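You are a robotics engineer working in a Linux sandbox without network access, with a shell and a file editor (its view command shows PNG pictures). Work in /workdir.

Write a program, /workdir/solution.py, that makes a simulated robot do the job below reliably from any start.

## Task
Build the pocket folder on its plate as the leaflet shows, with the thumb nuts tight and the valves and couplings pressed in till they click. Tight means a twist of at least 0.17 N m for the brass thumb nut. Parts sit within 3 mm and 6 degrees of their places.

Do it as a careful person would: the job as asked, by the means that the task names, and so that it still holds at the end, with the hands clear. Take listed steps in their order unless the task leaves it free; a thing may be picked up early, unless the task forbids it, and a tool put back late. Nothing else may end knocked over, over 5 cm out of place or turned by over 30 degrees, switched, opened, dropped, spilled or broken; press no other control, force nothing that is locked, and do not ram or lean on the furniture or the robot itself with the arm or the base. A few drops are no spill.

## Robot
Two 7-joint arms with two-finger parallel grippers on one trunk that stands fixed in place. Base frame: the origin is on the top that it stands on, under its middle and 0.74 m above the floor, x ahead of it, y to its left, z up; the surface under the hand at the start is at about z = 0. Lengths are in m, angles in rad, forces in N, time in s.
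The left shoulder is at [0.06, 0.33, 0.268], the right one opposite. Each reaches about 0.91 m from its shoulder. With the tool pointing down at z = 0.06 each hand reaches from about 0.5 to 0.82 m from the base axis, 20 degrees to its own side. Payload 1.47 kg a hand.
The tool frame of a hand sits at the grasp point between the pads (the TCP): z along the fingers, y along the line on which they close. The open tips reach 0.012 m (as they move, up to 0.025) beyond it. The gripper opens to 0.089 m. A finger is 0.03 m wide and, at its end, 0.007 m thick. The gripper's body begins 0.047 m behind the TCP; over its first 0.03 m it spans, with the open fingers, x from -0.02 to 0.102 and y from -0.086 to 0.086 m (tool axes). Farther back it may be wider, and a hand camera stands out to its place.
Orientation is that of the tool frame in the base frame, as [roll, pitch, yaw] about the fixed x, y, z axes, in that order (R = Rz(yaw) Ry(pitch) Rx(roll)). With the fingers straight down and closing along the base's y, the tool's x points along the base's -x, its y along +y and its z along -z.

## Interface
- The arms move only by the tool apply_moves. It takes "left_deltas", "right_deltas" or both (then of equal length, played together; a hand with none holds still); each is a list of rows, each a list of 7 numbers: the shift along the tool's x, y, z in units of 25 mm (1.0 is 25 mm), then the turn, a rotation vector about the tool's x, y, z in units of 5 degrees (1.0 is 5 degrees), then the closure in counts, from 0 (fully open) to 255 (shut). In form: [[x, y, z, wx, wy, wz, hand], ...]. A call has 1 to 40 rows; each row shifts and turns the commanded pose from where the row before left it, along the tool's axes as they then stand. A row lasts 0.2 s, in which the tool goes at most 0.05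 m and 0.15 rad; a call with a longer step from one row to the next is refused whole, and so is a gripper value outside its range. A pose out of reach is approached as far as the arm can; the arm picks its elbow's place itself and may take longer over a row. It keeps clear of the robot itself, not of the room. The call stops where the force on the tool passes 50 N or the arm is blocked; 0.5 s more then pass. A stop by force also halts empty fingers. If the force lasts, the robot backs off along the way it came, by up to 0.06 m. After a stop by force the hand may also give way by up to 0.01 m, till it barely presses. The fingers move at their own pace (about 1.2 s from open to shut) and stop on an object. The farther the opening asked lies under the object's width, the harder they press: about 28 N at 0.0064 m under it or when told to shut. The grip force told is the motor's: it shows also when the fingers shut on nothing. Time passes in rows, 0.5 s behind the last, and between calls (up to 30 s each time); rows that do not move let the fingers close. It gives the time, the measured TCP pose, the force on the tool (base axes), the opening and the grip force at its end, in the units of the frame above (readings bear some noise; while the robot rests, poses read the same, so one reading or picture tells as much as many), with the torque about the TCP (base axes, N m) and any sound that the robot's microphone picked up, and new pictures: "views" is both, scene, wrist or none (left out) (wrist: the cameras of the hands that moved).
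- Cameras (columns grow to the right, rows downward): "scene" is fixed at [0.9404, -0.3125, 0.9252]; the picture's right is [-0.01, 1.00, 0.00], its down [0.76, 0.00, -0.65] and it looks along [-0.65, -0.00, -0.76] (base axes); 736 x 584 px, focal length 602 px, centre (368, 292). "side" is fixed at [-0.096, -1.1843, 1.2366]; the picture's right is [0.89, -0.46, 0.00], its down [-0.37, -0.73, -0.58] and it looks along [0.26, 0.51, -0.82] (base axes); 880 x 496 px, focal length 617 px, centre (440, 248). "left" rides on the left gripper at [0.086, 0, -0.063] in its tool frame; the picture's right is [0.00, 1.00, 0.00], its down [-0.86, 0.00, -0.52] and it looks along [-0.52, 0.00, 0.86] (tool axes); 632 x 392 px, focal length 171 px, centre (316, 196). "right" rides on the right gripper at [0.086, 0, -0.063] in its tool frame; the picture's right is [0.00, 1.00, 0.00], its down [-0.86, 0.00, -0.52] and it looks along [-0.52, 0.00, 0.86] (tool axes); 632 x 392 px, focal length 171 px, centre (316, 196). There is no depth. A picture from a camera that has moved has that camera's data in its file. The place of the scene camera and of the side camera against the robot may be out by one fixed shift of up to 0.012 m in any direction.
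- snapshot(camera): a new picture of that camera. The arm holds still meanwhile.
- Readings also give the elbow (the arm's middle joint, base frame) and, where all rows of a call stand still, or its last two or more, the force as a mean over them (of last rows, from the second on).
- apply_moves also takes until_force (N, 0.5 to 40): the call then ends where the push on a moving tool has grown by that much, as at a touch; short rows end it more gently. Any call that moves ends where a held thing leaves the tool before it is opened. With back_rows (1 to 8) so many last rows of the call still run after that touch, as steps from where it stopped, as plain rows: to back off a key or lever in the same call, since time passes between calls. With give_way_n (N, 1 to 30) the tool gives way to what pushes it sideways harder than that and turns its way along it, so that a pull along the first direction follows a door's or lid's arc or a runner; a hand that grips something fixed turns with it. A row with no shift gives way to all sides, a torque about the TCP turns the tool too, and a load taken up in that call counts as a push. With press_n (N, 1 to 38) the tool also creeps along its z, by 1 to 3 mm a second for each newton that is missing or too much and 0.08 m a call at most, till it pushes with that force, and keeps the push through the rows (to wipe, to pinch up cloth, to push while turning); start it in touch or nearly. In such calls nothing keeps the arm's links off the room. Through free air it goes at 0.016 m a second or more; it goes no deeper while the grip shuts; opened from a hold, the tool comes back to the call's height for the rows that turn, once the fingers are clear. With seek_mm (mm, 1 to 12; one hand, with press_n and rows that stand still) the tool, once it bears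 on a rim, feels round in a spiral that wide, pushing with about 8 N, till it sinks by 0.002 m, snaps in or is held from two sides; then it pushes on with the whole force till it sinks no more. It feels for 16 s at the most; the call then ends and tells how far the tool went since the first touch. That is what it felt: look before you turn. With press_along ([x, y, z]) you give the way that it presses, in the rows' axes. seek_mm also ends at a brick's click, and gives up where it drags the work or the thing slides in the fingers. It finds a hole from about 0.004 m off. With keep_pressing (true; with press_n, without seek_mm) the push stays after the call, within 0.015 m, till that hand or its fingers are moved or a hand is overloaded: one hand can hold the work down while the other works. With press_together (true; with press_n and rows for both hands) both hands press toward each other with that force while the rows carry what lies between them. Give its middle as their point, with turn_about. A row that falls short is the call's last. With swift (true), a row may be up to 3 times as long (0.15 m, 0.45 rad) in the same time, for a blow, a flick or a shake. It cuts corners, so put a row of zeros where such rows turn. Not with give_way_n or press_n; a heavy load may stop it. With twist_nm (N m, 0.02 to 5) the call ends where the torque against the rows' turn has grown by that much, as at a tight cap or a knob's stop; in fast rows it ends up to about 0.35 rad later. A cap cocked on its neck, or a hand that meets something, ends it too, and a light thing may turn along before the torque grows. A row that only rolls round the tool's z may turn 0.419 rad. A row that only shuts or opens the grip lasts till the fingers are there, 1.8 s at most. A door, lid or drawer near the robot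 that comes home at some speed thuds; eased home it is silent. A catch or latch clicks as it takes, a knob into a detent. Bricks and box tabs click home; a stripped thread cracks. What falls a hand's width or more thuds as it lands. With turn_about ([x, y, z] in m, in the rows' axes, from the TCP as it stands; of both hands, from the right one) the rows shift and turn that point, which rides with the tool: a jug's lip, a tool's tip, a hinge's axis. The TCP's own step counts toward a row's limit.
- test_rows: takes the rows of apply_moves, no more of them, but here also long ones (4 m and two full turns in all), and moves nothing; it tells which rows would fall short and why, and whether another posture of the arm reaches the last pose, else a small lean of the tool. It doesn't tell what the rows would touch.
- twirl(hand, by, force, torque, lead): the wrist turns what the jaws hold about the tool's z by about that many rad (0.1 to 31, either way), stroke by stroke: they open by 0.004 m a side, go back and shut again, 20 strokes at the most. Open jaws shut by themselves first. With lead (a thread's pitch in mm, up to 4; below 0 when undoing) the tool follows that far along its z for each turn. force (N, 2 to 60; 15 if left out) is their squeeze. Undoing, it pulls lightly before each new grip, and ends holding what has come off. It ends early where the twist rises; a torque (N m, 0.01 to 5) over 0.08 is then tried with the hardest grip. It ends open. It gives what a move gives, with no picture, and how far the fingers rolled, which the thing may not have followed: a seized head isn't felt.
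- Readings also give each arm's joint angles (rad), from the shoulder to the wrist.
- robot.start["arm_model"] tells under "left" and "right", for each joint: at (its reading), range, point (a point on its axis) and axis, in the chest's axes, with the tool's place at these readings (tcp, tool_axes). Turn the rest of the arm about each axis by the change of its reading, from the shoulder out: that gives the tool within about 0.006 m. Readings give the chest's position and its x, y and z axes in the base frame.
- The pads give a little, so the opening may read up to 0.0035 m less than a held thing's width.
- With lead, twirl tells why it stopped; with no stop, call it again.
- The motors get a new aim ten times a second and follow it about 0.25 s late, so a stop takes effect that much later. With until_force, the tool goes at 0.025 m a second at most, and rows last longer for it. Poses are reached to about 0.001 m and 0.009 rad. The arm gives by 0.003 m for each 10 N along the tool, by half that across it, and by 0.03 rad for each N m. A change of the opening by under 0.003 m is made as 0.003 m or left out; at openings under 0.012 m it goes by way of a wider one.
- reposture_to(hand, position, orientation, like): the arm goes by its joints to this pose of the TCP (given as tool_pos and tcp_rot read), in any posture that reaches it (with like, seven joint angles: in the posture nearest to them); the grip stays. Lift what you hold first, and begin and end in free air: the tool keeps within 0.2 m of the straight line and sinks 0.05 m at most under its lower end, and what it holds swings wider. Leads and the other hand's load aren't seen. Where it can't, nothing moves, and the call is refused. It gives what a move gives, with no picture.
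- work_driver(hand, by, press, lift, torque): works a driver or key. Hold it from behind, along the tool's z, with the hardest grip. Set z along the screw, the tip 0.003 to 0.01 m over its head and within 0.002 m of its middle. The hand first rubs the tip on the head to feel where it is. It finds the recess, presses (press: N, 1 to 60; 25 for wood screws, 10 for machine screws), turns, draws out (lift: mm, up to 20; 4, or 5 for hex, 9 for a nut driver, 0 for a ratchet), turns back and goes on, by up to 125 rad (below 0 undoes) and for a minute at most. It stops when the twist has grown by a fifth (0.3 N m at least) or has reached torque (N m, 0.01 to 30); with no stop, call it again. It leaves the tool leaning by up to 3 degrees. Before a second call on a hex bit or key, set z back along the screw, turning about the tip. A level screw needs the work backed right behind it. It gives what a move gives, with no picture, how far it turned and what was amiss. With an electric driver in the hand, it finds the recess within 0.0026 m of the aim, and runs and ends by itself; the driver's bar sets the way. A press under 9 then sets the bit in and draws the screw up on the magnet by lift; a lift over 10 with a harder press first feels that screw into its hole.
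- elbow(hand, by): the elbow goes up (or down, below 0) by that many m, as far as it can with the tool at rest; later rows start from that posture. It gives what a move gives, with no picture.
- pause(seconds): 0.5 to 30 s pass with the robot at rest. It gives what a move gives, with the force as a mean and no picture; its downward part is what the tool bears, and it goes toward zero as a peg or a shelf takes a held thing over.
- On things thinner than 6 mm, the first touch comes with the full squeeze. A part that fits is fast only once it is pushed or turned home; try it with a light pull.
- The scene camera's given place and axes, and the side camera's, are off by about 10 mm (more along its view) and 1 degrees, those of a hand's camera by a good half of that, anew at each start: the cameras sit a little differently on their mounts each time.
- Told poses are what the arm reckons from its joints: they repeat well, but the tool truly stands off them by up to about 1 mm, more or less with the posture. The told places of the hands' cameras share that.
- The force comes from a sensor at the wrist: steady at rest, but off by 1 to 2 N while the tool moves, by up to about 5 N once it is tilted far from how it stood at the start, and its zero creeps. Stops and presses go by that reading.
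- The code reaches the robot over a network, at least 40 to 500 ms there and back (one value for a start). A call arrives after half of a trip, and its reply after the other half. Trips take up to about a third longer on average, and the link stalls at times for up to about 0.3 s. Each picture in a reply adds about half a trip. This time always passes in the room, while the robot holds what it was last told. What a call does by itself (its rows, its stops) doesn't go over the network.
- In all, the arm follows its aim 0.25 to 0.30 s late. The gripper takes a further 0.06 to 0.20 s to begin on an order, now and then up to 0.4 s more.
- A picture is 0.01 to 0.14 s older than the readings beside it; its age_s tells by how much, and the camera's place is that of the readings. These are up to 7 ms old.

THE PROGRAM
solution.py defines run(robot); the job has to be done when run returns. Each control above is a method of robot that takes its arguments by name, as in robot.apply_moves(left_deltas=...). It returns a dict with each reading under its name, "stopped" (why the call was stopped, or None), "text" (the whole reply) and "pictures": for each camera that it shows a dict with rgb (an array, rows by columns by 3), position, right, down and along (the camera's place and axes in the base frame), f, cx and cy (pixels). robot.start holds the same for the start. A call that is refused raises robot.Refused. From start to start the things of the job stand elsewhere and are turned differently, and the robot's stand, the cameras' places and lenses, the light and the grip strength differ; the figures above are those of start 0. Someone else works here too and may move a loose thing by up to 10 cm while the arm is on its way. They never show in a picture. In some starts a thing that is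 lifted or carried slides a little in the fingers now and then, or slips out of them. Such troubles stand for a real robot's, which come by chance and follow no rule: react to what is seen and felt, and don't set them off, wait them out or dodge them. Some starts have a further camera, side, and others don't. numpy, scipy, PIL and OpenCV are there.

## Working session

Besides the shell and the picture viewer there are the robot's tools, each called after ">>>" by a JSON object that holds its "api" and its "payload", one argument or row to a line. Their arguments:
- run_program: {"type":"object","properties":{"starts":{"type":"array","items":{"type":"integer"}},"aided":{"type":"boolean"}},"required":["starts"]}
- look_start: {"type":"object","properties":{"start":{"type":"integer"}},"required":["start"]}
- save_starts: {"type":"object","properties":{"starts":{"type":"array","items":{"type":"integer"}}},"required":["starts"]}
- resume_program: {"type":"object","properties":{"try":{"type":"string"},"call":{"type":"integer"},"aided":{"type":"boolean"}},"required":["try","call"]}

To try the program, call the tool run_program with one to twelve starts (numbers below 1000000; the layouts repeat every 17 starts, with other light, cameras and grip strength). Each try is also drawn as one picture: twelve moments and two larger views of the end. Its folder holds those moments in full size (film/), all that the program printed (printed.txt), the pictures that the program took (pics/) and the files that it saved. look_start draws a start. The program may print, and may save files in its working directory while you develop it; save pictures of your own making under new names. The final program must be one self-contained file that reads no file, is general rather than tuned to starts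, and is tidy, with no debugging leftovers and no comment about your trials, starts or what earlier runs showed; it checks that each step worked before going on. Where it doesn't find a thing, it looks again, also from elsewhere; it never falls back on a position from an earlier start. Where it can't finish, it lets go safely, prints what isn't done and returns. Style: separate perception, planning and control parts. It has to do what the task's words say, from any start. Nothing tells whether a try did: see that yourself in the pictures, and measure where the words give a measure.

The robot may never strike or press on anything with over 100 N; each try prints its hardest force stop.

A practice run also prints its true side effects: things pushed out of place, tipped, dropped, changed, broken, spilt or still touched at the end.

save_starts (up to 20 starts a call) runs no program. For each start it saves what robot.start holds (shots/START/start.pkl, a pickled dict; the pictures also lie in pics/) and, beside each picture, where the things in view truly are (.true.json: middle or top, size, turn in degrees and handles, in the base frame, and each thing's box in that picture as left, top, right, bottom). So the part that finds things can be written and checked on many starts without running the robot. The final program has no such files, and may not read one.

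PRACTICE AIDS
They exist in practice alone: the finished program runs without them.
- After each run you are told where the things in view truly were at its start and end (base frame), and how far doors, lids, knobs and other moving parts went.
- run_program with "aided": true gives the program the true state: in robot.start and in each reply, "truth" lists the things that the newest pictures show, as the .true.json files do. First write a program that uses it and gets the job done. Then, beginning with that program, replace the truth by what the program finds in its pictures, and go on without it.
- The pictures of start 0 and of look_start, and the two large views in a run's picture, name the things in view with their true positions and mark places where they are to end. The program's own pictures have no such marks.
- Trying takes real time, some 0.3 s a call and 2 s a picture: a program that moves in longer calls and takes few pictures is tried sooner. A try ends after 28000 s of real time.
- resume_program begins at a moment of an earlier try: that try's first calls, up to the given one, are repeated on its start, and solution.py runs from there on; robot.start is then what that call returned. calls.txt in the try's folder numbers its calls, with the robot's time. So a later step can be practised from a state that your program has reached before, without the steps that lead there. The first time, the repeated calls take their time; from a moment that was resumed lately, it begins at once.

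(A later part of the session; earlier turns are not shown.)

```bash
cd /workdir; cat src/c3_scene.py src/d1_robot.py src/d2_paths.py
```

```text
class Scene:
    """What is known of the table: the fixtures, the loose parts and the fitted ones."""

    SURE = 6

    def __init__(self, feet):
        self.feet = [Body(FOOT, planar(x, y, 0)) for x, y, _ in feet]
        self.feet.append(Body(MAST_FOOT, np.eye(4)))
        self.plate = self.leaflet = None
        self.loose, self.fitted = [], []
        self.ground = [place_of(foot.pose)[:2] for foot in self.feet]
        self.grid = TableGrid(0.04, 0.007)
        self.unseen = np.ones(self.grid.points.shape[:2], bool)

    @property
    def fixtures(self):
        return self.feet + [body for body in (self.plate, self.leaflet) if body] + self.fitted

    def bodies(self, but=None):
        return [body for body in self.fixtures + self.loose if body is not but]

    def obstacles(self, but=None):
        return Boxes.joined([body.boxes for body in self.bodies(but)])

    def wanted(self, kind):
        return kind.count - sum(thing.kind is kind for thing in self.fitted)

    def at_hand(self, kind):
        """The loose things of a kind that are best borne out, no more than there can be."""
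        things = [thing for thing in self.loose if thing.kind is kind]
        return sorted(things, key=lambda thing: -thing.support)[:self.wanted(kind)]

    def sure(self, kind):
        return [thing for thing in self.at_hand(kind) if thing.support > self.SURE]

    def observe(self, view, around=None, reach=0.16):
        """Brings the loose things up to date with a view, or with its part round a point."""
        low, high = (TableGrid.LOW, TableGrid.HIGH) if around is None \
            else (around[:2] - reach, around[:2] + reach)
        found = detect(view, self.fixtures, low, high)
        for old in list(self.loose):
            if not ((old.middle[:2] > low).all() and (old.middle[:2] < high).all()):
                continue
            new = next((new for new in found if new.kind is old.kind
                        and length(new.middle - old.middle) < 15 * MM), None)
            if new:
                found.remove(new)
                self._merge(old, new)
            else:
                self._check(view, old)
        for new in found:
            rivals = [old for old in self.loose
                      if covers(view.eye, old, new) or covers(view.eye, new, old)]
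            if all(new.support > old.support for old in rivals):
                self.loose = [old for old in self.loose if old not in rivals] + [new]
        self.ground += [thing.middle[:2] for thing in self.loose if thing.support > 3 * self.SURE]
        if around is None:
            self._note_seen(view)

    def confirm(self, view, thing):
        """Measures a thing anew in a close view; tells whether it shows where it should."""
        new = recognise(view, thing.kind, [thing.pose], thing.kind.tones, self.bodies(but=thing))
        if new and thing in self.loose:
            thing.pose, thing.pixel = new.pose, new.pixel
            return True
        return False

    @staticmethod
    def _merge(old, new):
        moved = length(new.middle - old.middle) > 3 * new.pixel + 2 * MM
        if new.pixel < 1.2 * old.pixel or (moved and new.support > 2 * Scene.SURE):
            old.pose, old.evidence, old.pixel = new.pose, new.evidence, new.pixel
        old.support += new.support

    def _check(self, view, old):
        """Looks whether a thing is still there, and forgets it if it plainly isn't."""
        others = self.bodies(but=old)
        outline = Outline(view, old.shape, old.pose, others)
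        pixel = view.pixel_size(old.middle)
        if outline.share < 0.7 or pixel > max(1.6 * MM, old.pixel) \
                or view.slant(old.middle) > 52 * DEG:
            return
        new = recognise(view, old.kind, [old.pose], old.kind.tones, others)
        if new:
            self._merge(old, new)
        elif outline.evidence() < 0.4 * old.kind.chance and pixel < 1.2 * old.pixel:
            self.loose.remove(old)
        else:
            old.support = old.support / 2 - 2
            if old.support < 0:
                self.loose.remove(old)

    def _note_seen(self, view):
        points = self.grid.points.reshape(-1, 3).astype(float)
        seen = view.shows(points) & (view.pixel_size(points) < 1.8 * MM) \
            & (view.slant(points) < 52 * DEG)
        for body in self.feet + [self.leaflet]:
            seen &= ~body.hides(view.eye, points)
        self.unseen &= ~seen.reshape(self.unseen.shape)

    def next_spot(self, centre, radius, side_sign):
        """Where most of the table round a centre is still unseen, or None."""
        points = self.grid.points
        away = length(points[..., :2] - centre[:2])
        behind = carry(inverse(self.leaflet.pose), points)
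        likely = (away < radius) * np.exp(-(away / radius) ** 2) * (points[..., 0] > -0.1) \
            * ((behind[..., 0] < 0) | (np.abs(behind[..., 1]) > 0.22))
        gain = ndimage.gaussian_filter(likely * self.unseen, 2.5, mode="constant") * self.unseen
        if gain.max() < 0.02:
            return None
        gain[points[..., 1] * side_sign < -0.1] *= 0.3
        spot = points.reshape(-1, 3)[gain.argmax()].astype(float)
        self.unseen &= length(points - spot) > 0.09
        return spot

    def free_spots(self, but=None):
        """Places on the table with the free room round each."""
        points = self.grid.points.reshape(-1, 3).astype(float)
        ground = np.vstack(self.ground + [carry(self.plate.pose, PLATE.corners)[:, :2]])
        points = points[Delaunay(ground).find_simplex(points[:, :2]) >= 0]
        return points * (1, 1, 0), self.obstacles(but).distances(points).min(0)


# =============================================================================
# Planning
# =============================================================================

JOINT_LOW = np.array([-3.054, -2.025, -3.054, -0.052, -3.054, -1.658, -3.054])
JOINT_HIGH = np.array([3.054, 2.059, 3.054, 3.159, 3.054, 3.107, 3.054])
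UPPER_ARM = np.array([0.0525, 0, 0.293])
FOREARM = np.array([-0.0775, 0, 0.3425])
WRIST_TO_TCP = np.array([-0.076, 0, 0.247])
FLANGE = turn(Z, np.pi)

# Balls (x, y, z, radius in mm) that cover the right arm's links, from the foot to the wrist.
LINK_BALLS = [
    [(0, 0, z, 47) for z in (-250, -220, -190, -160, -130)],
    [(0, 0, -110, 47), (0, -20, -60, 47), (0, -20, 0, 47)],
    [(0, 30, 0, 47), (0, 65, 30, 45), (0, 70, 90, 45), (0, 45, 120, 45), (0, 0, 120, 47),
     (0, 0, 170, 45)],
    [(-52, 0, -80, 44), (-40, 10, -40, 44), (0, 25, 0, 44)],
    [(0, -20, 0, 43), (0, -65, 0, 40), (-40, -65, 40, 40), (-77, -60, 80, 40), (-77, 0, 90, 42),
     (-77, 0, 150, 40)],
    [(0, 0, -170, 40), (0, -20, -120, 37), (0, -55, -70, 30), (0, -62, 0, 36)],
    [(0, 20, 0, 40), (-40, 0, 0, 42), (-76, 0, 0, 40), (-76, 0, 50, 40)],
]
BALL_LINK = np.concatenate([[link] * len(balls) for link, balls in enumerate(LINK_BALLS)])
BALL_PAIRS = np.nonzero(BALL_LINK[:, None] >= BALL_LINK + 3 + (BALL_LINK[:, None] < 5))
MAST_BALLS = MM * np.array(
    [(0, 0, z, 25) for z in range(20, 130, 20)]
    + [(-8 - 152 * s, 0, 120 + 630 * s, 24) for s in np.linspace(0, 1, 24)] + [(-120, 0, 820, 80)])


def turns(axis, angles):
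    """A stack of poses, each turned about the y or z axis."""
    a, b = (0, 1) if axis is Z else (2, 0)
    poses = np.zeros(np.shape(angles) + (4, 4)) + np.eye(4)
    poses[..., a, a] = poses[..., b, b] = np.cos(angles)
    poses[..., b, a] = np.sin(angles)
    poses[..., a, b] = -poses[..., b, a]
    return poses


class Linkage:
    """Forward and inverse kinematics of one arm.  Joints count as on the right arm."""

    def __init__(self, side, start):
        mirror = -1 if side == "left" else 1
        self.signs = np.array([mirror, 1, mirror, 1, mirror, 1, mirror])
        self.shoulder = np.add(start["chest position"], start["arm_model"][side]["point"][1])
        balls = np.concatenate(LINK_BALLS) * MM
        self.centres, self.radii = balls[:, :3] * (1, mirror, 1), balls[:, 3]

    def frames(self, joints):
        """The poses of the foot, the six links and the tool, for rows of joint angles."""
        q = np.atleast_2d(joints).T
        steps = [turns(Z, q[0]), turns(Y, q[1]), turns(Z, q[2]) @ shift(UPPER_ARM),
                 turns(Y, q[3]), shift(FOREARM) @ turns(Z, q[4]), turns(Y, q[5]),
                 shift(WRIST_TO_TCP) @ turns(Z, q[6]) @ FLANGE]
        poses = [np.tile(shift(self.shoulder), (q.shape[1], 1, 1))]
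        for step in steps:
            poses.append(poses[-1] @ step)
        return np.stack(poses, 1)

    def tool(self, joints):
        return self.frames(joints)[:, -1]

    def balls(self, frames):
        links = frames[:, BALL_LINK]
        return np.einsum("nbij,bj->nbi", links[..., :3, :3], self.centres) + links[..., :3, 3]

    def solve(self, pose, rolls=np.linspace(-2.85, 2.85, 58), spare=0.1):
        """All postures that reach the pose with the last joint at one of the given angles."""
        sixth = pose @ FLANGE @ turns(Z, -rolls) @ shift(-WRIST_TO_TCP)
        span = np.einsum("nji,nj->ni", sixth[:, :3, :3], sixth[:, :3, 3] - self.shoulder)
        upper, fore = length(UPPER_ARM), length(FOREARM)
        straight = np.arccos(UPPER_ARM @ FOREARM / (upper * fore))
        found = []
        with np.errstate(invalid="ignore"):
            q4 = straight + np.arccos((length(span) ** 2 - upper ** 2 - fore ** 2)
                                      / (2 * upper * fore))
            local = turns(Y, -q4)[:, :3, :3] @ UPPER_ARM + FOREARM
            spread = np.arccos(local[:, 2] / np.hypot(span[:, 0], span[:, 2]))
            for branch in (spread, -spread):
                q6 = wrap(np.arctan2(-span[:, 0], span[:, 2]) + branch)
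                fifth = np.einsum("nij,nj->ni", turns(Y, q6)[:, :3, :3], span)
                q5 = wrap(np.arctan2(0, local[:, 0]) - np.arctan2(fifth[:, 1], fifth[:, 0]))
                third = sixth @ turns(Y, -q6) @ turns(Z, -q5) @ turns(Y, -q4)
                for sign in (1, -1):
                    found.append(np.c_[np.arctan2(sign * third[:, 1, 2], sign * third[:, 0, 2]),
                                       sign * np.arccos(third[:, 2, 2]),
                                       np.arctan2(sign * third[:, 2, 1], -sign * third[:, 2, 0]),
                                       q4, q5, q6, rolls])
            found = np.vstack(found)
            within = ((found > JOINT_LOW + spare) & (found < JOINT_HIGH - spare)).all(1)
            return found[within & (found[:, 3] > straight + 0.35)]

    def follow(self, joints, pose):
        """The posture at a nearby pose that lies nearest to the given one, or None."""
        found = self.solve(pose, joints[6] + np.linspace(-0.5, 0.5, 21), spare=0.05)
        if len(found):
            nearest = found[length(found - joints).argmin()]
            if np.abs(nearest - joints).max() < 0.8:
                return nearest
        return None


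class Workspace:
    """Tells how much room an arm has among the things, the robot itself and the room."""

    LIMIT = 0.03
    SELF_MARGIN = 0.012
    LINK_MARGIN = 0.02
    BOUNDS = np.array([(-0.5, -1.1, 0.0), (0.92, 1.1, 1.0)])

    def __init__(self, arm, other_balls, obstacles, floor, opening, load=None):
        self.arm, self.obstacles, self.floor = arm, obstacles, floor
        self.balls = np.vstack([MAST_BALLS, other_balls])
        self.tool = Boxes.joined([gripper(opening).boxes] + ([load] if load else []))

    def tool_room(self, poses):
        """The gap between the gripper with its load and the things or the floor set for it."""
        boxes = self.tool.at(poses)
        gaps = np.minimum(boxes.gaps(self.obstacles, self.LIMIT), boxes.floors() - self.floor)
        return gaps.reshape(-1, len(self.tool.poses)).min(1)

    def arm_room(self, joints):
        """What is left of the margins round the links, and between the robot's own parts."""
        frames = self.arm.frames(joints)
        centres, radii = self.arm.balls(frames), self.arm.radii
        a, b = BALL_PAIRS
        own = (length(centres[:, a] - centres[:, b]) - radii[a] - radii[b]).min(1)
        outer, outer_radii = centres[:, BALL_LINK > 1], radii[BALL_LINK > 1]
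        others = (length(outer[:, :, None] - self.balls[:, :3]) - self.balls[:, 3]).min(2)
        near = np.concatenate([centres[:, BALL_LINK < 5],
                               np.zeros((len(frames), 1, 1)) + self.balls[:, :3]], 1)
        local = (near - frames[:, -1, None, :3, 3]) @ frames[:, -1, :3, :3]
        tool = self.tool.distances(local.reshape(-1, 3)).min(0).reshape(len(frames), -1)
        tool -= np.r_[radii[BALL_LINK < 5], self.balls[:, 3]]
        things = np.minimum(outer - self.BOUNDS[0], self.BOUNDS[1] - outer).min(2)
        tall = self.obstacles[self.obstacles.halves.max(1) > 0.02]
        things = np.minimum(things, tall.distances(outer.reshape(-1, 3))
                            .min(0, initial=1).reshape(things.shape))
        robot = np.min([own, (others - outer_radii).min(1), tool.min(1)], 0)
        return np.minimum(robot - self.SELF_MARGIN,
                          (things - outer_radii).min(1) - self.LINK_MARGIN)

    def postures(self, pose, near, count=6):
        """The best free postures at a pose, as (cost, joints)."""
        joints = self.arm.solve(pose)
        costs = strain(joints) + 0.2 * length((joints - near) * JOINT_WEIGHTS)
        order = np.argsort(costs)
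        found = []
        for start in range(0, len(order), 24):
            batch = order[start:start + 24]
            rooms = self.arm_room(joints[batch])
            found += [(costs[i] + 40 * max(0, 0.025 - room), i)
                      for i, room in zip(batch, rooms) if room > 0]
            if len(found) >= count:
                break
        return [(cost, joints[i]) for cost, i in sorted(found)[:count]]


JOINT_WEIGHTS = np.array([1, 1, 0.8, 0.8, 0.6, 0.6, 0.3])


def strain(joints):
    """How awkward postures are: near the joints' ends, with a low elbow or a twisted wrist."""
    spare = np.minimum(joints - JOINT_LOW, JOINT_HIGH - joints)
    return (3 * np.maximum(0.45 - spare, 0).sum(-1) + 0.25 * np.abs(joints[..., 4])
            + 0.1 * np.abs(joints[..., 2]) + np.maximum(np.abs(joints[..., [2, 4]]) - 1.6, 0).sum(-1)
            + 2 * np.maximum(np.abs(joints[..., 1]) - 0.9, 0)
            + 2 * np.maximum(0.35 - np.abs(np.sin(joints[..., 5])), 0))


class PathPlanner:
    """Finds ways through joint space that keep clear of everything."""

    TOOL_MARGIN = 0.015

    def __init__(self, space, start, goal):
        self.space, self.start, self.goal = space, start, goal
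        ends = np.array([start, goal])
        self.arm_margin = min(0.01, space.arm_room(ends).min() - 0.002)
        self.tool_margin = min(self.TOOL_MARGIN,
                               space.tool_room(space.arm.tool(ends)).min() - 0.002)

    def _clear(self, joints):
        """Which postures keep the margins, with the hand low and not pointing up."""
        tools = self.space.arm.tool(joints)
        clear = (tools[:, 2, 2] < 0.4) & (tools[:, 2, 3] < 0.7)
        for check in (lambda: self.space.tool_room(tools[clear]) >= self.tool_margin,
                      lambda: self.space.arm_room(joints[clear]) >= self.arm_margin):
            if clear.any():
                clear[clear] = check()
        return clear

    def _free(self, a, b):
        line = np.linspace(a, b, int(length((b - a) * JOINT_WEIGHTS) / 0.04) + 2)
        return self._clear(line[::6]).all() and self._clear(line).all()

    def _waypoints(self, count=120):
        """Postures near the straight way, and easy ones all round with the hand pointing down."""
        random = np.random.default_rng(0)
        between = self.start + random.uniform(-0.1, 1.1, (2 * count, 1)) * (self.goal - self.start)
        near, easy = between[:count], between[count:]
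        near += random.normal(size=near.shape) * random.uniform(0.05, 0.5, (count, 1))
        easy[:, :5] = np.c_[easy[:, 0], np.zeros((count, 4))] \
            + random.uniform((-1, -1.2, -0.4, 1.3, -0.4), (1, 0.5, 0.4, 2.8, 0.4), (count, 5))
        easy[:, 5] = np.pi - easy[:, 1] - easy[:, 3] + random.uniform(-0.7, 0.4, count)
        points = np.clip(between, JOINT_LOW + 0.15, JOINT_HIGH - 0.15)
        return points[self._clear(points)]

    def plan(self, patience=300):
        """The postures to go through, ending with the goal, or None."""
        if self._free(self.start, self.goal):
            return self._in_pieces([self.start, self.goal])
        points = np.vstack([self.start, self.goal, self._waypoints()])
        places = self.space.arm.tool(points)[:, :3, 3]
        costs = length((points[:, None] - points) * JOINT_WEIGHTS) \
            + 2 * length(places[:, None] - places) + 0.3
        costs[0, 1] = costs[1, 0] = 0
        free = set()
        for _ in range(patience):
            onward = dijkstra(costs, indices=1, return_predecessors=True)[1]
            path = [0]
            while path[-1] > -1 and path[-1] != 1:
                path.append(onward[path[-1]])
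            if path[-1] != 1:
                return None
            for a, b in reversed(list(zip(path, path[1:]))):
                if (a, b) not in free and not self._free(points[a], points[b]):
                    costs[a, b] = costs[b, a] = 0
                    break
                free.add((a, b))
            else:
                return self._in_pieces(points[path])
        return None

    def _in_pieces(self, path):
        """Cuts a path into pieces in which the tool goes nearly straight and doesn't sink."""
        pieces = []
        for a, b in zip(path, path[1:]):
            places = self.space.arm.tool(np.linspace(a, b, 12))[:, :3, 3]
            along = unit(places[-1] - places[0])
            aside = length(np.cross(places - places[0], along)).max()
            overshoot = length(places - (places[0] + places[-1]) / 2).max() \
                - length(places[-1] - places[0]) / 2
            sink = min(places[0, 2], places[-1, 2]) - places[:, 2].min()
            if max(aside, overshoot) > 0.13 or sink > 0.03:
                pieces += self._in_pieces([a, (a + b) / 2, b])
            else:
                pieces.append(b)
        return pieces


def arm_balls(arm, joints):
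    """An arm with its gripper as rows of centre and radius."""
    frames = arm.frames(joints)
    hand = np.array([(0, 0, -0.14, 0.06), (0, 0, -0.07, 0.09), (0, 0, -0.01, 0.065),
                     (0.08, 0, -0.1, 0.06)])
    return np.r_[np.c_[arm.balls(frames)[0], arm.radii],
                 np.c_[carry(frames[0, -1], hand[:, :3]), hand[:, 3]]]
```

```bash
cd /workdir; cat src/d3_transfers.py src/e1_hand.py src/e2_rig.py
```

```text
SIDES = {"left": 1, "right": -1}
OTHER = {"left": "right", "right": "left"}
TILTS = np.array([0, 15, -15, 30, -30, 45, -38, 58]) * DEG
PARTS_HEIGHT, TRAVEL_HEIGHT, LEAFLET_HEIGHT = 0.035, 0.085, 0.29
HOVER, RELEASE = 0.045, 7 * MM

# A grip gives the tool's pose in the thing's frame.  An approach leads to the tool's pose at
# a thing or a seat, from a hover that lies one step back.  A station adds the hand, the pose
# over the hover at which it travels, and the posture there.
Grip = namedtuple("Grip", "cost tool width")
Approach = namedtuple("Approach", "cost pose back opening")
Station = namedtuple("Station", "cost approach side top joints")
Transfer = namedtuple("Transfer", "cost thing grip station goals")


def by_cost(options):
    return sorted(options, key=lambda option: option[0])


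def distance_between(a, b):
    """How far two poses lie apart; a turn counts as the way that it takes 50 mm from its axis."""
    six = untwist(inverse(a) @ b)
    return length(six[:3]) + 0.05 * length(six[3:])


def pad_point(tilt, sunk, tip):
    """The middle of the level line across a pad that runs so far above its lowest corner."""
    rise = abs(np.sin(tilt))
    along = min(sunk / max(rise, 1e-9), 2 * PAD_HALF)
    back = (sunk + max(sunk - 2 * PAD_HALF * rise, 0)) / np.cos(tilt) / 2
    return np.array([np.sign(tilt) * (along / 2 - PAD_HALF), 0, tip - back])


def grips(thing):
    """The ways to take a thing as it lies."""
    floor = carry(thing.pose, thing.shape.corners)[:, 2].min()
    surface = np.vstack([thing.shape.points, thing.shape.corners])
    for site in thing.kind.sites:
        axis, point = thing.pose[:3, :3] @ site.axis, carry(thing.pose, np.multiply(site.point, MM))
        if abs(axis[2]) > 0.35:
            continue
        width, deepest = site.width * MM, min(site.deepest * MM, point[2] - floor - 1.5 * MM)
        shares = (0, 0.5, -0.5, 1, -1) if site.reach > 5 else (0,)
        for across, tilt, share in itertools.product((axis, -axis), TILTS, shares):
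            ahead = unit(np.cross(across, -Z))
            level = frame(np.column_stack([ahead, across, np.cross(ahead, across)]),
                          point + share * site.reach * MM * ahead)
            sunk = min(site.depth * MM + PAD_HALF * abs(np.sin(tilt)), deepest)
            tool = inverse(thing.pose) @ level @ turn(Y, tilt) \
                @ shift(-pad_point(tilt, sunk, tip_reach(width)))
            if gripper(width + 2 * MM).boxes.at(tool).distances(surface).min() > 0:
                yield Grip(site.cost + 2 * abs(tilt) + 0.6 * abs(share), tool, width)


def elbow_room(pose, back, opening, obstacles):
    """What is left of the gripper's margins, 4 mm at most, on its way from a hover to a pose."""
    boxes = gripper(opening).boxes
    margins = np.where(np.arange(len(boxes.poses)) < FINGER_BOXES, 0.7 * MM, 4 * MM)
    if (boxes.at(pose).floors() < margins).any():
        return -np.inf
    room = 4 * MM
    for shares in ([0], [0.15, 0.35, 0.65, 1]):
        if room > -MM:
            gaps = boxes.at([shift(share * back) @ pose for share in shares]).gaps(obstacles, 8 * MM)
            room = min(room, (gaps.reshape(len(shares), -1) - margins).min())
    return room


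def tightness(room):
    return 0.25 * (4 - room / MM)


def approach_to_take(thing, grip, obstacles):
    """The way in for the open fingers, along them or from straight above, or None."""
    pose = thing.pose @ grip.tool
    backs = [-0.06 * pose[:3, 2]] * bool(pose[2, 2] > -0.98) + [HOVER * Z]
    for spare, back in itertools.product((12 * MM, 7 * MM), backs):
        room = min(elbow_room(pose, back, grip.width + spare, obstacles), spare - 6 * MM)
        if room > 0 and thing.boxes.at([shift(share * back) for share in (0.3, 0.6, 1)]) \
                .gaps(obstacles, MM).min() > 0:
            return Approach(tightness(room), pose, back, grip.width + spare)
    return None


def approaches_to_leave(kind, grip, goals, obstacles):
    """The ways down to those of the goals at which the fingers can open."""
    found = []
    for goal in goals:
        pose, back = goal @ grip.tool, max(HOVER, kind.entry + 0.012) * Z
        lean = np.pi - lean_of(pose)
        to_screw = kind is NUT and place_of(goal)[2] > 2 * PLATE_TOP * MM
        if lean > 65 * DEG or to_screw and max(lean / DEG, length(place_of(grip.tool)[:2]) / MM) > 4:
            continue
        room = elbow_room(pose, back, grip.width + RELEASE, obstacles)
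        if room > 0:
            found.append(Approach(lean + tightness(room), pose, back, grip.width + RELEASE))
    return by_cost(found)


def spins(kind, seat):
    """The poses that do for a seat."""
    count = 24 if kind in PLUGS else 12 if kind.is_round else 1
    return [seat @ turn(Z, 2 * np.pi * k / count) for k in range(count)]


class Planner:
    """Chooses hands, grips and postures.  The hand that doesn't work is taken to be parked."""

    def __init__(self, scene, arms):
        self.scene, self.arms = scene, arms
        self.failures = []
        self._stations = {}
        self.parked = {}
        for side, sign in SIDES.items():
            postures = arms[side].solve(shift((0.05, 0.7 * sign, 0.38)) @ pointing(sign * 90 * DEG))
            self.parked[side] = postures[strain(postures).argmin()]

    def space(self, side, opening, obstacles, load=None, other_joints=None):
        other = OTHER[side]
        joints = self.parked[other] if other_joints is None else other_joints
        floor = PARTS_HEIGHT if self.scene.leaflet else LEAFLET_HEIGHT
        return Workspace(self.arms[side], arm_balls(self.arms[other], joints), obstacles, floor,
                         opening, load)

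    def nearer_side(self, point):
        return min(SIDES, key=lambda side: length(point[:2] - self.arms[side].shoulder[:2]))

    def lookouts(self, side, opening, mount, spot, distance, near, yaws, tilts):
        """Postures in which the hand's camera looks at a spot, the best first."""
        space = self.space(side, opening, self.scene.obstacles())
        found = []
        for (rank, tilt), yaw in itertools.product(enumerate(tilts), yaws):
            camera = pointing(yaw, tilt) @ mount
            pose = shift(spot - distance * camera[:3, 2] - place_of(camera)) @ pointing(yaw, tilt)
            if len(found) < 12 and space.tool_room(pose)[0] > 0.025:
                found += [(cost + 0.6 * min(rank, 1), joints)
                          for cost, joints in space.postures(pose, near, 1)]
        return [joints for _, joints in by_cost(found)]

    def _station(self, side, approach, load, obstacles, near):
        """How an arm gets down along an approach from the height at which it travels, or None."""
        key = side, approach.opening, (np.round([*approach.pose.flat, *approach.back], 4) + 0).tobytes()
        if key not in self._stations:
            space = self.space(side, approach.opening, obstacles, load)
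            self._stations[key] = self._way_down(side, space, approach, near)
        return self._stations[key]

    def _way_down(self, side, space, approach, near):
        hover = shift(approach.back) @ approach.pose
        top = raised(hover, max(TRAVEL_HEIGHT - space.tool.at(hover).floors().min(), 0))
        way = [hover, frame(top[:3, :3], (place_of(top) + place_of(hover)) / 2), top]
        if space.tool.at(way).gaps(space.obstacles, space.LIMIT).min() < 2 * MM:
            return None
        failed = sum(side == where and distance_between(tried, approach.pose) < 0.02
                     for where, tried in self.failures)
        for cost, joints in space.postures(approach.pose, near, 4):
            postures = [joints]
            for pose in way:
                joints = None if joints is None else space.arm.follow(joints, pose)
                postures.append(joints)
            rooms = [0] if joints is None else space.arm_room(np.array(postures))
            if min(rooms) > 0:
                cramped = 40 * max(0, 0.02 - rooms[-1]) + 40 * max(0, 0.02 - space.tool_room(top)[0])
                return Station(approach.cost + cost + cramped + 3 * failed, approach, side, top, joints)
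        return None

    def _stations_for(self, side, approaches, load, obstacles, near):
        return by_cost(filter(None, (self._station(side, approach, load, obstacles, near)
                                     for approach in approaches)))

    def placings(self, side, held, width, goals, near):
        """The stations at which a held thing, given in the tool's frame, comes to one of the goals."""
        self._stations.clear()
        obstacles = self.scene.obstacles()
        ends = approaches_to_leave(held.kind, Grip(0, inverse(held.pose), width), goals, obstacles)
        return self._stations_for(side, ends, held.boxes, obstacles, near)

    def transfer(self, things, goals, postures, enough=8):
        """The best way to bring one of the things to one of the goals, or None."""
        self._stations.clear()
        around = {thing: self.scene.obstacles(but=thing) for thing in things}
        found = []
        for _, grip, thing in by_cost((grip.cost, grip, thing)
                                      for thing in things for grip in grips(thing)):
            if len(found) >= enough or any(plan.cost < grip.cost + 1 for plan in found):
                break
            obstacles, load = around[thing], thing.shape.boxes.at(inverse(grip.tool))
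            start = approach_to_take(thing, grip, obstacles)
            ends = start and approaches_to_leave(thing.kind, grip, goals, obstacles)
            for side, near in postures.items() if ends else ():
                take = self._station(side, start, load, obstacles, near)
                leave = take and self._stations_for(side, ends, load, obstacles, take.joints)
                if leave:
                    found.append(Transfer(grip.cost + take.cost + leave[0].cost, thing, grip, take, goals))
        return by_cost(found)[0] if found else None

    def resting_poses(self, kind, but=None, count=5):
        """For each of the best free spots on the table, the poses in which a thing may lie there."""
        points, room = self.scene.free_spots(but)
        reach = np.min([np.abs(length(points[:, :2] - arm.shoulder[:2]) - 0.4)
                        for arm in self.arms.values()], 0)
        room = room - kind.shape.radius
        score = np.where(room > 0.015, np.minimum(room, 0.1) - 0.25 * reach
                         - 0.05 * length(points - place_of(self.scene.plate.pose)), -np.inf)
        for _ in range(count):
            if score.max() > -np.inf:
                spot = points[score.argmax()]
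                score[length(points - spot) < 0.1] = -np.inf
                yield [planar(*spot[:2], yaw) @ rest for rest in kind.rests
                       for yaw in np.arange(0, 360, 30) * DEG]

    def relay(self, things, goals, postures):
        """A transfer that lays one of the things down where it can be taken as the goals need."""
        for thing in things:
            for poses in self.resting_poses(thing.kind, but=thing):
                if not self.transfer([thing], poses, postures, 1):
                    continue
                onward = [(self.transfer([Thing(thing.kind, pose)], goals, postures, 2), pose)
                          for pose in poses]
                onward = by_cost((plan.cost, pose) for plan, pose in onward if plan)
                for count in (2, len(onward)) if onward else ():
                    plan = self.transfer([thing], [pose for _, pose in onward[:count]], postures)
                    if plan:
                        return plan
        return None


# =============================================================================
# Control
# =============================================================================

class Setback(Exception):
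    """A step didn't work; the message tells how."""


class Slip(Setback):
    """The held thing has left the fingers."""


class Hand:
    """One arm with its gripper and camera.  Both hands share the newest readings."""

    ROW_SHIFT, ROW_TURN = 0.025, 5 * DEG
    GIVE = 0.3 * MM

    def __init__(self, robot, side, readings):
        self.robot, self.side, self.readings = robot, side, readings
        self.arm = Linkage(side, robot.start)
        self.mount = inverse(self.pose) @ camera_pose(robot.start["pictures"][side])
        self.correction = np.eye(4)
        self.aim, self.asked = self.pose, self.opening
        self.held, self.held_width = None, 0.0

    def _read(self, name):
        return np.array(self.readings[f"{self.side}_{name}"])

    @property
    def pose(self):
        return frame(Rotation.from_euler("xyz", self._read("tcp_rot")).as_matrix(),
                     self._read("tool_pos"))

    @property
    def joints(self):
        return self._read("joint angles") * self.arm.signs

    @property
    def opening(self):
        return float(self._read("grip_width"))

    @property
    def force(self):
        return self._read("contact_force")

    def _note(self, reply, goal=None):
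        """Keeps the readings, and the commanded pose as far as it is known."""
        self.readings.update(reply)
        off = np.full(6, np.inf) if goal is None else untwist(inverse(goal) @ self.pose)
        slack = 1.5 * MM + 1.5 * self.GIVE * max(length(self.force) - 2, 0)
        reached = length(off[:3]) < slack and length(off[3:]) < 10 * slack
        self.aim = goal if reached and not reply["stopped"] else self.pose
        if self.held and self.opening < self.held_width - 4.5 * MM:
            name, self.held = self.held.kind.name, None
            raise Slip(f"the {name} slipped out of the fingers")
        return reply

    def _rows(self, goal, step):
        away = place_of(goal) - place_of(self.aim)
        turning = untwist(inverse(self.aim) @ goal)[3:]
        count = int(np.clip(np.ceil(max(length(away) / step, length(turning) / 0.1)), 1, 38))
        rows, pose = [], self.aim
        for _ in range(count):
            six = np.r_[away @ pose[:3, :3], turning] / count
            rows.append(np.r_[six[:3] / self.ROW_SHIFT, six[3:] / self.ROW_TURN])
            pose = pose @ twist(six)
        return rows

    def _play(self, rows, goal, **options):
        closure = np.clip(255 * (1 - self.asked / FULL_OPENING), 0, 255)
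        rows = [np.r_[row, closure].tolist() for row in rows]
        return self._note(self.robot.apply_moves(**{f"{self.side}_deltas": rows}, **options), goal)

    def move(self, goal, step=0.025, **options):
        """Goes straight to a pose and comes to rest there."""
        return self._play(self._rows(goal, step) + [np.zeros(6)] * 2, goal, **options)

    def reach(self, goal, step=0.025, **options):
        """Like move, through free air: not to get there is a setback."""
        for _ in range(2):
            stopped = self.move(goal, step, **options)["stopped"]
            if stopped:
                raise Setback(f"the {self.side} hand met something on its way")
            if self.aim is goal:
                return
        raise Setback(f"the {self.side} hand fell short of its goal")

    def set_opening(self, opening):
        if abs(opening - self.asked) > MM:
            self.asked = opening
            self._play([np.zeros(6)], self.aim)

    def let_go(self):
        self.held = None
        self.set_opening(max(self.held_width + RELEASE, self.opening))

    def go_by_joints(self, joints):
        goal = self.arm.tool(joints)[0]
        return self._note(self.robot.reposture_to(
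            hand=self.side, position=place_of(goal).tolist(),
            orientation=Rotation.from_matrix(goal[:3, :3]).as_euler("xyz").tolist(),
            like=(joints * self.arm.signs).tolist()), goal)

    def feel_for_hole(self, force, radius):
        """Searches in a spiral while pressing down, then takes the pressure off again."""
        reply = self._play([np.zeros(6)] * 3, None, press_n=force, seek_mm=radius / MM,
                           press_along=(-self.pose[2, :3]).tolist())
        self.aim = raised(self.pose, -self.GIVE * self.force[2])
        self.move(self.pose)
        return reply

    def twirl(self, angle, torque, lead):
        """Turns the held or enclosed nut clockwise; tells whether it has come up tight."""
        self.held = None
        reply = self._note(self.robot.twirl(hand=self.side, by=angle, force=15, torque=torque,
                                            lead=lead / MM))
        self.asked = self.opening
        return "rose to the torque" in (reply["stopped"] or "")

    def picture(self):
        reply = self.robot.snapshot(camera=self.side)
        return reply["pictures"][self.side]


class Rig:
    """Both arms among the things: travels, looks, and keeps the scene up to date."""

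    ALL_YAWS = np.arange(0, 360, 30) * DEG
    LOOKING_TILTS = np.array([31, 10, 50]) * DEG

    def __init__(self, robot):
        self.robot, readings = robot, dict(robot.start)
        self.hands = {side: Hand(robot, side, readings) for side in SIDES}
        self.scene = Scene([hand.arm.shoulder for hand in self.hands.values()])
        self.planner = Planner(self.scene, {side: hand.arm for side, hand in self.hands.items()})
        self.active = "left"

    @property
    def postures(self):
        return {side: hand.joints for side, hand in self.hands.items()}

    def travel(self, hand, goals):
        """Goes by the joints to the first of the postures to which a way is found."""
        space = self.planner.space(hand.side, hand.opening, self.scene.obstacles(),
                                   hand.held and hand.held.boxes, self.postures[OTHER[hand.side]])
        for patience, (index, goal) in itertools.product((30, 300), enumerate(goals[:4])):
            for _ in range(3):
                path = PathPlanner(space, hand.joints, goal).plan(patience)
                try:
                    if not path:
                        break
                    if self._follow(hand, path):
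                        return index
                except self.robot.Refused:
                    break
        raise Setback(f"the {hand.side} arm found no way")

    @staticmethod
    def _follow(hand, path):
        for joints in path:
            if hand.go_by_joints(joints)["stopped"]:
                raise Setback(f"the {hand.side} arm was stopped on its way")
            if np.abs(hand.joints - joints).max() > 0.3:
                return False
        return True

    def lift(self, hand, height=TRAVEL_HEIGHT):
        """Rises straight up till the gripper and its load are so high over the table."""
        boxes = Boxes.joined([gripper(hand.opening).boxes] + ([hand.held.boxes] if hand.held else []))
        missing = height - boxes.at(hand.pose).floors().min()
        if missing > 5 * MM:
            hand.move(raised(hand.aim, missing))

    def park(self, hand):
        parked = self.planner.parked[hand.side]
        if np.abs(hand.joints - parked).max() > 0.3:
            self.travel(hand, [parked])

    def use(self, side):
        """Gives a hand, with the other one out of its way."""
        self.park(self.hands[OTHER[side]])
        self.active = side
        return self.hands[side]

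    def view(self, hand):
        other = self.hands[OTHER[hand.side]]
        own = arm_balls(hand.arm, hand.joints)[np.flatnonzero(BALL_LINK < 5)]
        balls = np.vstack([MAST_BALLS, own, arm_balls(other.arm, other.joints)])
        return View(hand.picture(), hand.pose, hand.opening, balls, hand.correction)

    def look(self, side, spot, distance, yaws=ALL_YAWS, tilts=LOOKING_TILTS):
        """A view of a spot from about that far, or None where the arm can't get there."""
        hand = self.hands[side]
        goals = self.planner.lookouts(side, hand.opening, hand.mount, np.asarray(spot, float),
                                      distance, hand.joints, yaws, tilts)
        try:
            if goals:
                self.travel(self.use(side), goals)
                hand.move(hand.aim)
                return self.view(hand)
        except Setback as setback:
            print(f"no view: {setback}")
        return None

    def look_at(self, spot, distance):
        """A view of a spot with whichever hand can take it, or None."""
        side = self.planner.nearer_side(spot + 0.05 * SIDES[self.active] * Y)
        for side, more in itertools.product((side, OTHER[side]), (0, 0.06)):
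            view = self.look(side, spot, distance + more)
            if view:
                return view
        return None

    def find_fixtures(self):
        """Finds the plate and the leaflet from high up, and calibrates both cameras on the plate."""
        for hand in self.hands.values():
            self.lift(hand, 0.36)
        plate, view = self._locate_plate()
        side = self.planner.nearer_side(place_of(plate))
        leaflet = self._locate_leaflet(side, plate, view)
        self.scene.plate = Body(PLATE, plate)
        self.scene.leaflet = Body(LEAFLET, leaflet @ shift((-0.02, 0, 0)))
        views = self._calibrate(side, plate_is_known=False)
        leaflet = self.scene.plate.pose @ inverse(plate) @ leaflet
        self.scene.leaflet.pose = refine_leaflet(views, leaflet)
        views += self._calibrate(OTHER[side], plate_is_known=True)
        for view in views:
            self.scene.observe(view)

    def _locate_plate(self):
        ahead = np.array([0, -30, 30, -60, 60]) * DEG
        for x, y in ((0.38, 0.15), (0.38, -0.15), (0.33, 0.42), (0.33, -0.42), (0.5, 0), (0.25, 0)):
            view = self.look("left" if y >= 0 else "right", (x, y, 0), 0.48, ahead)
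            evidence, plate = find_plate(view) if view else (0, None)
            if evidence > 0.6:
                return plate, view
        raise Setback("the plate was not found")

    def _locate_leaflet(self, side, plate, view):
        ahead = heading(plate[:3, 0]) + np.array([0, -30, 30, -60, 60]) * DEG
        for x, y in ((0.08, 0), (0.08, 0.1), (0.08, -0.1), (0, 0)):
            evidence, leaflet = find_leaflet([view], plate) if view else (0, None)
            if evidence > 0.7 and Outline(view, LEAFLET, leaflet).share > 0.6:
                return leaflet
            view = self.look(side, carry(plate, (x, y, 0)), 0.48, ahead)
        raise Setback("the leaflet was not found")

    def _calibrate(self, side, plate_is_known):
        hand, plate, views = self.hands[side], self.scene.plate, []
        first = heading(hand.pose[:3, 0])
        for k, (distance, tilt) in enumerate(((0.27, 31), (0.2, 5), (0.25, 31), (0.19, 15), (0.24, 40),
                                              (0.3, 20), (0.22, 20), (0.26, 5))):
            yaws = first + (72 * k + 36 * (k > 4) + np.array([0, -20, 20])) * DEG
            view = self.look(side, plate.middle, distance, yaws, np.array([tilt, 20]) * DEG)
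            views += [view] if view else []
            if len(views) >= 4 and k >= 4:
                hand.correction, pose = calibrate(views, plate.pose, plate_is_known)
                if np.mean([Outline(view, PLATE, pose).evidence() for view in views]) > 0.6:
                    plate.pose = plate.pose if plate_is_known else pose
                    return views
        raise Setback(f"the {side} camera could not be calibrated on the plate")

    def search(self, kinds, centre, radius=0.63, height=0.24):
        """Looks over the unseen table round a centre till all things of the kinds are found."""
        scene, inspected = self.scene, []
        for _ in range(25):
            lacking = [kind for kind in kinds if len(scene.sure(kind)) < scene.wanted(kind)]
            if not lacking:
                return True
            doubtful = [thing for kind in lacking for thing in scene.at_hand(kind)
                        if thing not in scene.sure(kind) + inspected]
            complete = all(len(scene.at_hand(kind)) == scene.wanted(kind) for kind in lacking)
            spot = None if doubtful and complete \
                else scene.next_spot(centre, radius, SIDES[self.active])
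            if spot is not None:
                view = self.look_at(spot, height)
            elif doubtful:
                inspected.append(doubtful[0])
                view = self.look_at(doubtful[0].middle, 0.17)
            else:
                break
            if view:
                scene.observe(view)
        return False
```

```bash
cd /workdir; grep -n "" runs/018_start36/printed.txt | cut -c1-260 | sed -n 1,95p; ls runs/018_start36
```

```text
1:1 2s l apply lift<find_fixtures [380.  432.8 371.8] F [-0.3, -0.1, -0.2] w 0.0889
2:2 4s r apply lift<find_fixtures [386.   63.8 372. ] F [0.1, 0.0, -0.2] w 0.0889
3:3 7s r repos travel<park<use [ 473.2 -483.7  384.5] F [0.1, 0.0, 0.0] w 0.0889
4:4 10s r repos travel<park<use [  49.7 -698.9  380.1] F [0.1, 0.0, 0.0] w 0.0889
5:5 12s l repos travel<look<_locate_plate [344.3 129.  381.5] F [0.2, -1.0, -0.5] w 0.0889
6:6 14s l apply look<_locate_plate<find_fixtures [344.3 128.9 381.3] F [0.2, -1.4, -0.6] w 0.0889
7:7 snap left picture<view<look
8:8 16s l repos travel<look<_calibrate [348.4 162.6 198.3] F [-0.1, -1.1, -0.3] w 0.0889
9:9 18s l apply look<_calibrate<find_fixtures [348.6 162.4 198.8] F [-0.1, -1.1, -0.3] w 0.0889
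10:10 snap left picture<view<look
11:11 20s l repos travel<look<_calibrate [376.6 201.5 137.1] F [-0.5, -0.4, 0.3] w 0.0889
12:12 21s l apply look<_calibrate<find_fixtures [376.8 201.4 137.3] F [-0.4, -0.5, 0.3] w 0.0889
13:13 snap left picture<view<look
14:14 27s l repos travel<look<_calibrate [415.4 205.6 179. ] F [-0.4, 1.2, 0.1] w 0.0889
15:15 29s l apply look<_calibrate<find_fixtures [415.3 205.7 178.9] F [-0.6, 1.2, 0.1] w 0.0889
16:16 snap left picture<view<look
17:17 31s l repos travel<look<_calibrate [384.8 206.6 127.4] F [-0.4, 0.1, 0.3] w 0.0889
18:18 32s l apply look<_calibrate<find_fixtures [385.  206.6 127.3] F [-0.4, 0.2, 0.3] w 0.0889
19:19 snap left picture<view<look
20:20 35s l repos travel<look<_calibrate [367.9 206.7 174.6] F [-0.5, -0.4, 0.1] w 0.0889
21:21 36s l apply look<_calibrate<find_fixtures [368.1 206.7 174.6] F [-0.4, -0.5, 0.2] w 0.0889
22:22 snap left picture<view<look
23:23 39s l repos travel<park<use [375.6 514.5 277.7] F [-0.3, -0.7, 0.1] w 0.0889
24:24 42s l repos travel<park<use [ 51.2 699.8 379.8] F [-0.1, 0.1, 0.3] w 0.0889
25:25 44s r repos travel<look<_calibrate [ 266.4 -700.9  377.9] F [-0.1, -0.4, -0.2] w 0.0889 stops so far: 1, the hardest at 186 N stopped (right hand): the force on the tool passed its limit at 186 N (the readings are from after the stop); 
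26:no view: the right arm was stopped on its way
27:26 46s r repos travel<look<_calibrate [ 331.9 -656.6  358.4] F [5.9, -5.2, 0.3] w 0.0889 stops so far: 2, the hardest at 186 N stopped (right hand): the force on the tool passed its limit at 154 N (the readings are from after the stop); 
28:no view: the right arm was stopped on its way
29:27 47s r repos travel<look<_calibrate [ 341.9 -638.8  346.8] F [-0.1, 0.1, 0.0] w 0.0889 the right wrist leant on something, up to 30 N stops so far: 3, the hardest at 186 N stopped (right hand): the force on the tool passed its limit at 60 N (the readings 
30:no view: the right arm was stopped on its way
31:28 50s r repos travel<look<_calibrate [ 331.6 -268.3  322.5] F [0.2, -0.1, 0.1] w 0.0889 stops so far: 3, the hardest at 186 N
32:29 53s r repos travel<look<_calibrate [379.1 181.3 126.3] F [0.3, -0.4, 0.1] w 0.0889 stops so far: 3, the hardest at 186 N
33:30 55s r apply look<_calibrate<find_fixtures [379.6 182.3 126. ] F [0.4, -0.1, 0.1] w 0.0889 stops so far: 3, the hardest at 186 N
34:31 snap right picture<view<look
35:32 58s r repos travel<look<_calibrate [384.5 193.3 173.6] F [0.6, -0.2, -0.2] w 0.0889 stops so far: 3, the hardest at 186 N
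36:33 59s r apply look<_calibrate<find_fixtures [384.5 193.6 173.6] F [0.3, 0.1, 0.0] w 0.0889 stops so far: 3, the hardest at 186 N
37:34 snap right picture<view<look
38:35 65s r repos travel<look<_calibrate [371.1 196.5 232.1] F [0.1, 0.0, -0.2] w 0.0889 stops so far: 3, the hardest at 186 N
39:36 67s r apply look<_calibrate<find_fixtures [371.1 196.6 232.3] F [0.1, -0.1, -0.2] w 0.0889 stops so far: 3, the hardest at 186 N
40:37 snap right picture<view<look
41:38 69s r repos travel<look<_calibrate [352.8 196.  154.2] F [-0.1, -0.3, -0.1] w 0.0889 stops so far: 3, the hardest at 186 N
42:39 71s r apply look<_calibrate<find_fixtures [353.1 196.  154.2] F [-0.1, -0.2, 0.1] w 0.0889 stops so far: 3, the hardest at 186 N
43:40 snap right picture<view<look
44:41 99s r repos travel<look<look_at [ 380.7 -204.6  148.1] F [-0.1, -0.2, 0.1] w 0.0889 stops so far: 3, the hardest at 186 N
45:42 100s r apply look<look_at [ 381.  -204.5  148. ] F [0.0, 0.0, 0.0] w 0.0889 stops so far: 3, the hardest at 186 N
46:43 snap right picture<view<look
47:44 106s r repos travel<park<use [ 373.5 -530.5  217.6] F [0.1, -0.2, 0.2] w 0.0889 stops so far: 3, the hardest at 186 N
48:45 107s r repos travel<park<use [ 324.4 -592.9  247.9] F [0.2, 0.0, 0.0] w 0.0889 the right wrist leant on something, up to 42 N hardest press of base, trunk or arm so far: 42 N stops so far: 4, the hardest at 186 N stopped (right hand): the arm was blocked
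49:no view: the right arm was stopped on its way
50:46 109s r repos travel<park<use [ 320.8 -592.2  247.5] F [0.2, -0.2, 0.0] w 0.0889 the right wrist leant on something, up to 51 N hardest press of base, trunk or arm so far: 44 N stops so far: 5, the hardest at 186 N stopped (right hand): the arm was blocke
51:no view: the right arm was stopped on its way
52:47 111s r repos travel<look<look_at [ 345.8 -281.6  182.1] F [0.3, -0.3, 0.3] w 0.0889 the right wrist leant on something, up to 5 N hardest press of base, trunk or arm so far: 44 N stops so far: 5, the hardest at 186 N
53:48 113s r repos travel<look<look_at [ 131.7 -122.6  167.6] F [-0.1, 0.1, 0.4] w 0.0889 hardest press of base, trunk or arm so far: 44 N stops so far: 5, the hardest at 186 N
54:49 116s r repos travel<look<look_at [ 36.1 100.4 147.6] F [0.0, 0.1, 0.3] w 0.0889 hardest press of base, trunk or arm so far: 44 N stops so far: 5, the hardest at 186 N
55:50 117s r apply look<look_at [ 36.3 100.3 147.5] F [0.0, 0.1, 0.1] w 0.0889 hardest press of base, trunk or arm so far: 44 N stops so far: 5, the hardest at 186 N
56:51 snap right picture<view<look
57:52 121s r repos travel<look<look_at [165.1 -19.9 140. ] F [-0.3, -0.1, 0.0] w 0.0889 hardest press of base, trunk or arm so far: 44 N stops so far: 5, the hardest at 186 N
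58:53 123s r repos travel<look<look_at [  36.  -140.   147.9] F [-0.1, -0.1, 0.2] w 0.0889 hardest press of base, trunk or arm so far: 44 N stops so far: 5, the hardest at 186 N
59:54 124s r apply look<look_at [  36.4 -139.7  147.9] F [0.0, -0.2, 0.3] w 0.0889 hardest press of base, trunk or arm so far: 44 N stops so far: 5, the hardest at 186 N
60:55 snap right picture<view<look
61:56 130s r repos travel<park<use [ 350.1 -337.8  255.7] F [0.0, -0.1, 0.2] w 0.0889 hardest press of base, trunk or arm so far: 44 N stops so far: 5, the hardest at 186 N
62:57 132s r repos travel<park<use [  49.2 -700.5  379.8] F [-0.3, -0.4, 0.2] w 0.0889 hardest press of base, trunk or arm so far: 44 N stops so far: 5, the hardest at 186 N
63:58 136s l repos travel<look<look_at [577.9 597.2 148.5] F [-0.1, -0.3, 0.7] w 0.0889 hardest press of base, trunk or arm so far: 44 N stops so far: 5, the hardest at 186 N
64:59 138s l apply look<look_at [578.6 596.1 148.3] F [-0.2, -0.1, 0.5] w 0.0889 hardest press of base, trunk or arm so far: 44 N stops so far: 5, the hardest at 186 N
65:60 snap left picture<view<look
66:61 143s l repos travel<look<look_at [ 82.9 580.1 148.5] F [-0.1, -0.4, -0.3] w 0.0889 hardest press of base, trunk or arm so far: 44 N stops so far: 5, the hardest at 186 N
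67:62 144s l apply look<look_at [ 83.2 580.4 148.2] F [0.1, -0.7, -0.1] w 0.0889 hardest press of base, trunk or arm so far: 44 N stops so far: 5, the hardest at 186 N
68:63 snap left picture<view<look
69:64 149s l repos travel<look<look_at [397.5 676.3 141. ] F [-0.4, -0.3, 0.1] w 0.0889 hardest press of base, trunk or arm so far: 44 N stops so far: 5, the hardest at 186 N
70:65 151s l repos travel<look<look_at [763.3 301.  148.3] F [0.3, -0.6, 0.3] w 0.0889 hardest press of base, trunk or arm so far: 44 N stops so far: 5, the hardest at 186 N
71:66 153s l apply look<look_at [763.2 300.1 148.2] F [-0.2, -0.8, 0.1] w 0.0889 hardest press of base, trunk or arm so far: 44 N stops so far: 5, the hardest at 186 N
72:67 snap left picture<view<look
73:68 156s l repos travel<look<look_at [426.1 776.8 171.5] F [-1.7, -0.5, 0.1] w 0.0889 hardest press of base, trunk or arm so far: 44 N stops so far: 5, the hardest at 186 N
74:69 158s l repos travel<look<look_at [-71.9 745.9 207.1] F [-0.5, 0.4, 0.7] w 0.0889 hardest press of base, trunk or arm so far: 44 N stops so far: 5, the hardest at 186 N
75:70 159s l repos travel<look<look_at [-208.7  411.6  175.9] F [-0.4, -0.6, 0.2] w 0.0889 hardest press of base, trunk or arm so far: 44 N stops so far: 5, the hardest at 186 N
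76:71 161s l repos travel<look<look_at [-33.6 276.8 126.9] F [0.1, -1.8, -0.8] w 0.0889 hardest press of base, trunk or arm so far: 44 N stops so far: 5, the hardest at 186 N
77:72 162s l apply look<look_at [-34.  276.7 127. ] F [0.1, -1.7, -0.7] w 0.0889 hardest press of base, trunk or arm so far: 44 N stops so far: 5, the hardest at 186 N
78:73 snap left picture<view<look
79:74 167s l repos travel<look<look_at [-211.8  558.9  233.9] F [-0.4, -0.6, 0.4] w 0.0889 hardest press of base, trunk or arm so far: 44 N stops so far: 5, the hardest at 186 N
80:75 169s l repos travel<look<look_at [380.4 795.6 148.8] F [0.0, -0.2, 0.5] w 0.0889 hardest press of base, trunk or arm so far: 44 N stops so far: 5, the hardest at 186 N
81:76 170s l apply look<look_at [378.5 796.1 148.8] F [-0.2, -0.4, 0.0] w 0.0889 hardest press of base, trunk or arm so far: 44 N stops so far: 5, the hardest at 186 N
82:77 snap left picture<view<look
83:78 176s l repos travel<park<use [ 50.2 700.1 380. ] F [-0.3, 0.1, 0.1] w 0.0889 hardest press of base, trunk or arm so far: 44 N stops so far: 5, the hardest at 186 N
84:79 178s r repos travel<look<look_at [ 420.8 -543.4  336.1] F [-0.2, -0.3, 0.1] w 0.0889 hardest press of base, trunk or arm so far: 44 N stops so far: 5, the hardest at 186 N
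85:80 181s r repos travel<look<look_at [459.  -84.5 286.8] F [-0.1, -0.2, -0.1] w 0.0889 hardest press of base, trunk or arm so far: 44 N stops so far: 5, the hardest at 186 N
86:81 184s r repos travel<look<look_at [478.6  -6.7 126.9] F [-0.3, -0.2, -0.2] w 0.0889 hardest press of base, trunk or arm so far: 44 N stops so far: 5, the hardest at 186 N
87:82 186s r apply look<look_at [478.  -6. 127.] F [-0.2, -0.3, -0.1] w 0.0889 hardest press of base, trunk or arm so far: 44 N stops so far: 5, the hardest at 186 N
88:83 snap right picture<view<look
89:84 192s r repos travel<look<look_at [ 609.9 -153.4  354.5] F [-0.3, -0.3, -0.2] w 0.0889 hardest press of base, trunk or arm so far: 44 N stops so far: 5, the hardest at 186 N
90:85 195s r repos travel<look<look_at [ 709.5 -341.9  264.9] F [-0.2, -0.4, 0.0] w 0.0889 hardest press of base, trunk or arm so far: 44 N stops so far: 5, the hardest at 186 N
91:86 197s r repos travel<look<look_at [ 595.2 -261.1  147.3] F [0.0, -0.2, 0.1] w 0.0889 hardest press of base, trunk or arm so far: 44 N stops so far: 5, the hardest at 186 N
92:87 199s r apply look<look_at [ 595.6 -261.3  147.8] F [0.1, -0.1, 0.3] w 0.0889 hardest press of base, trunk or arm so far: 44 N stops so far: 5, the hardest at 186 N
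93:88 snap right picture<view<look
94:89 203s r repos travel<look<look_at [ 479.8 -399.7  208.8] F [-0.1, 0.0, 0.1] w 0.0889 hardest press of base, trunk or arm so far: 44 N stops so far: 5, the hardest at 186 N
95:90 205s r repos travel<look<look_at [ 153.4 -278.2  126.7] F [0.0, -0.1, 0.2] w 0.0889 hardest press of base, trunk or arm so far: 44 N stops so far: 5, the hardest at 186 N
calls.txt
film
film.png
log.pkl
pics
printed.txt
solution.py
```

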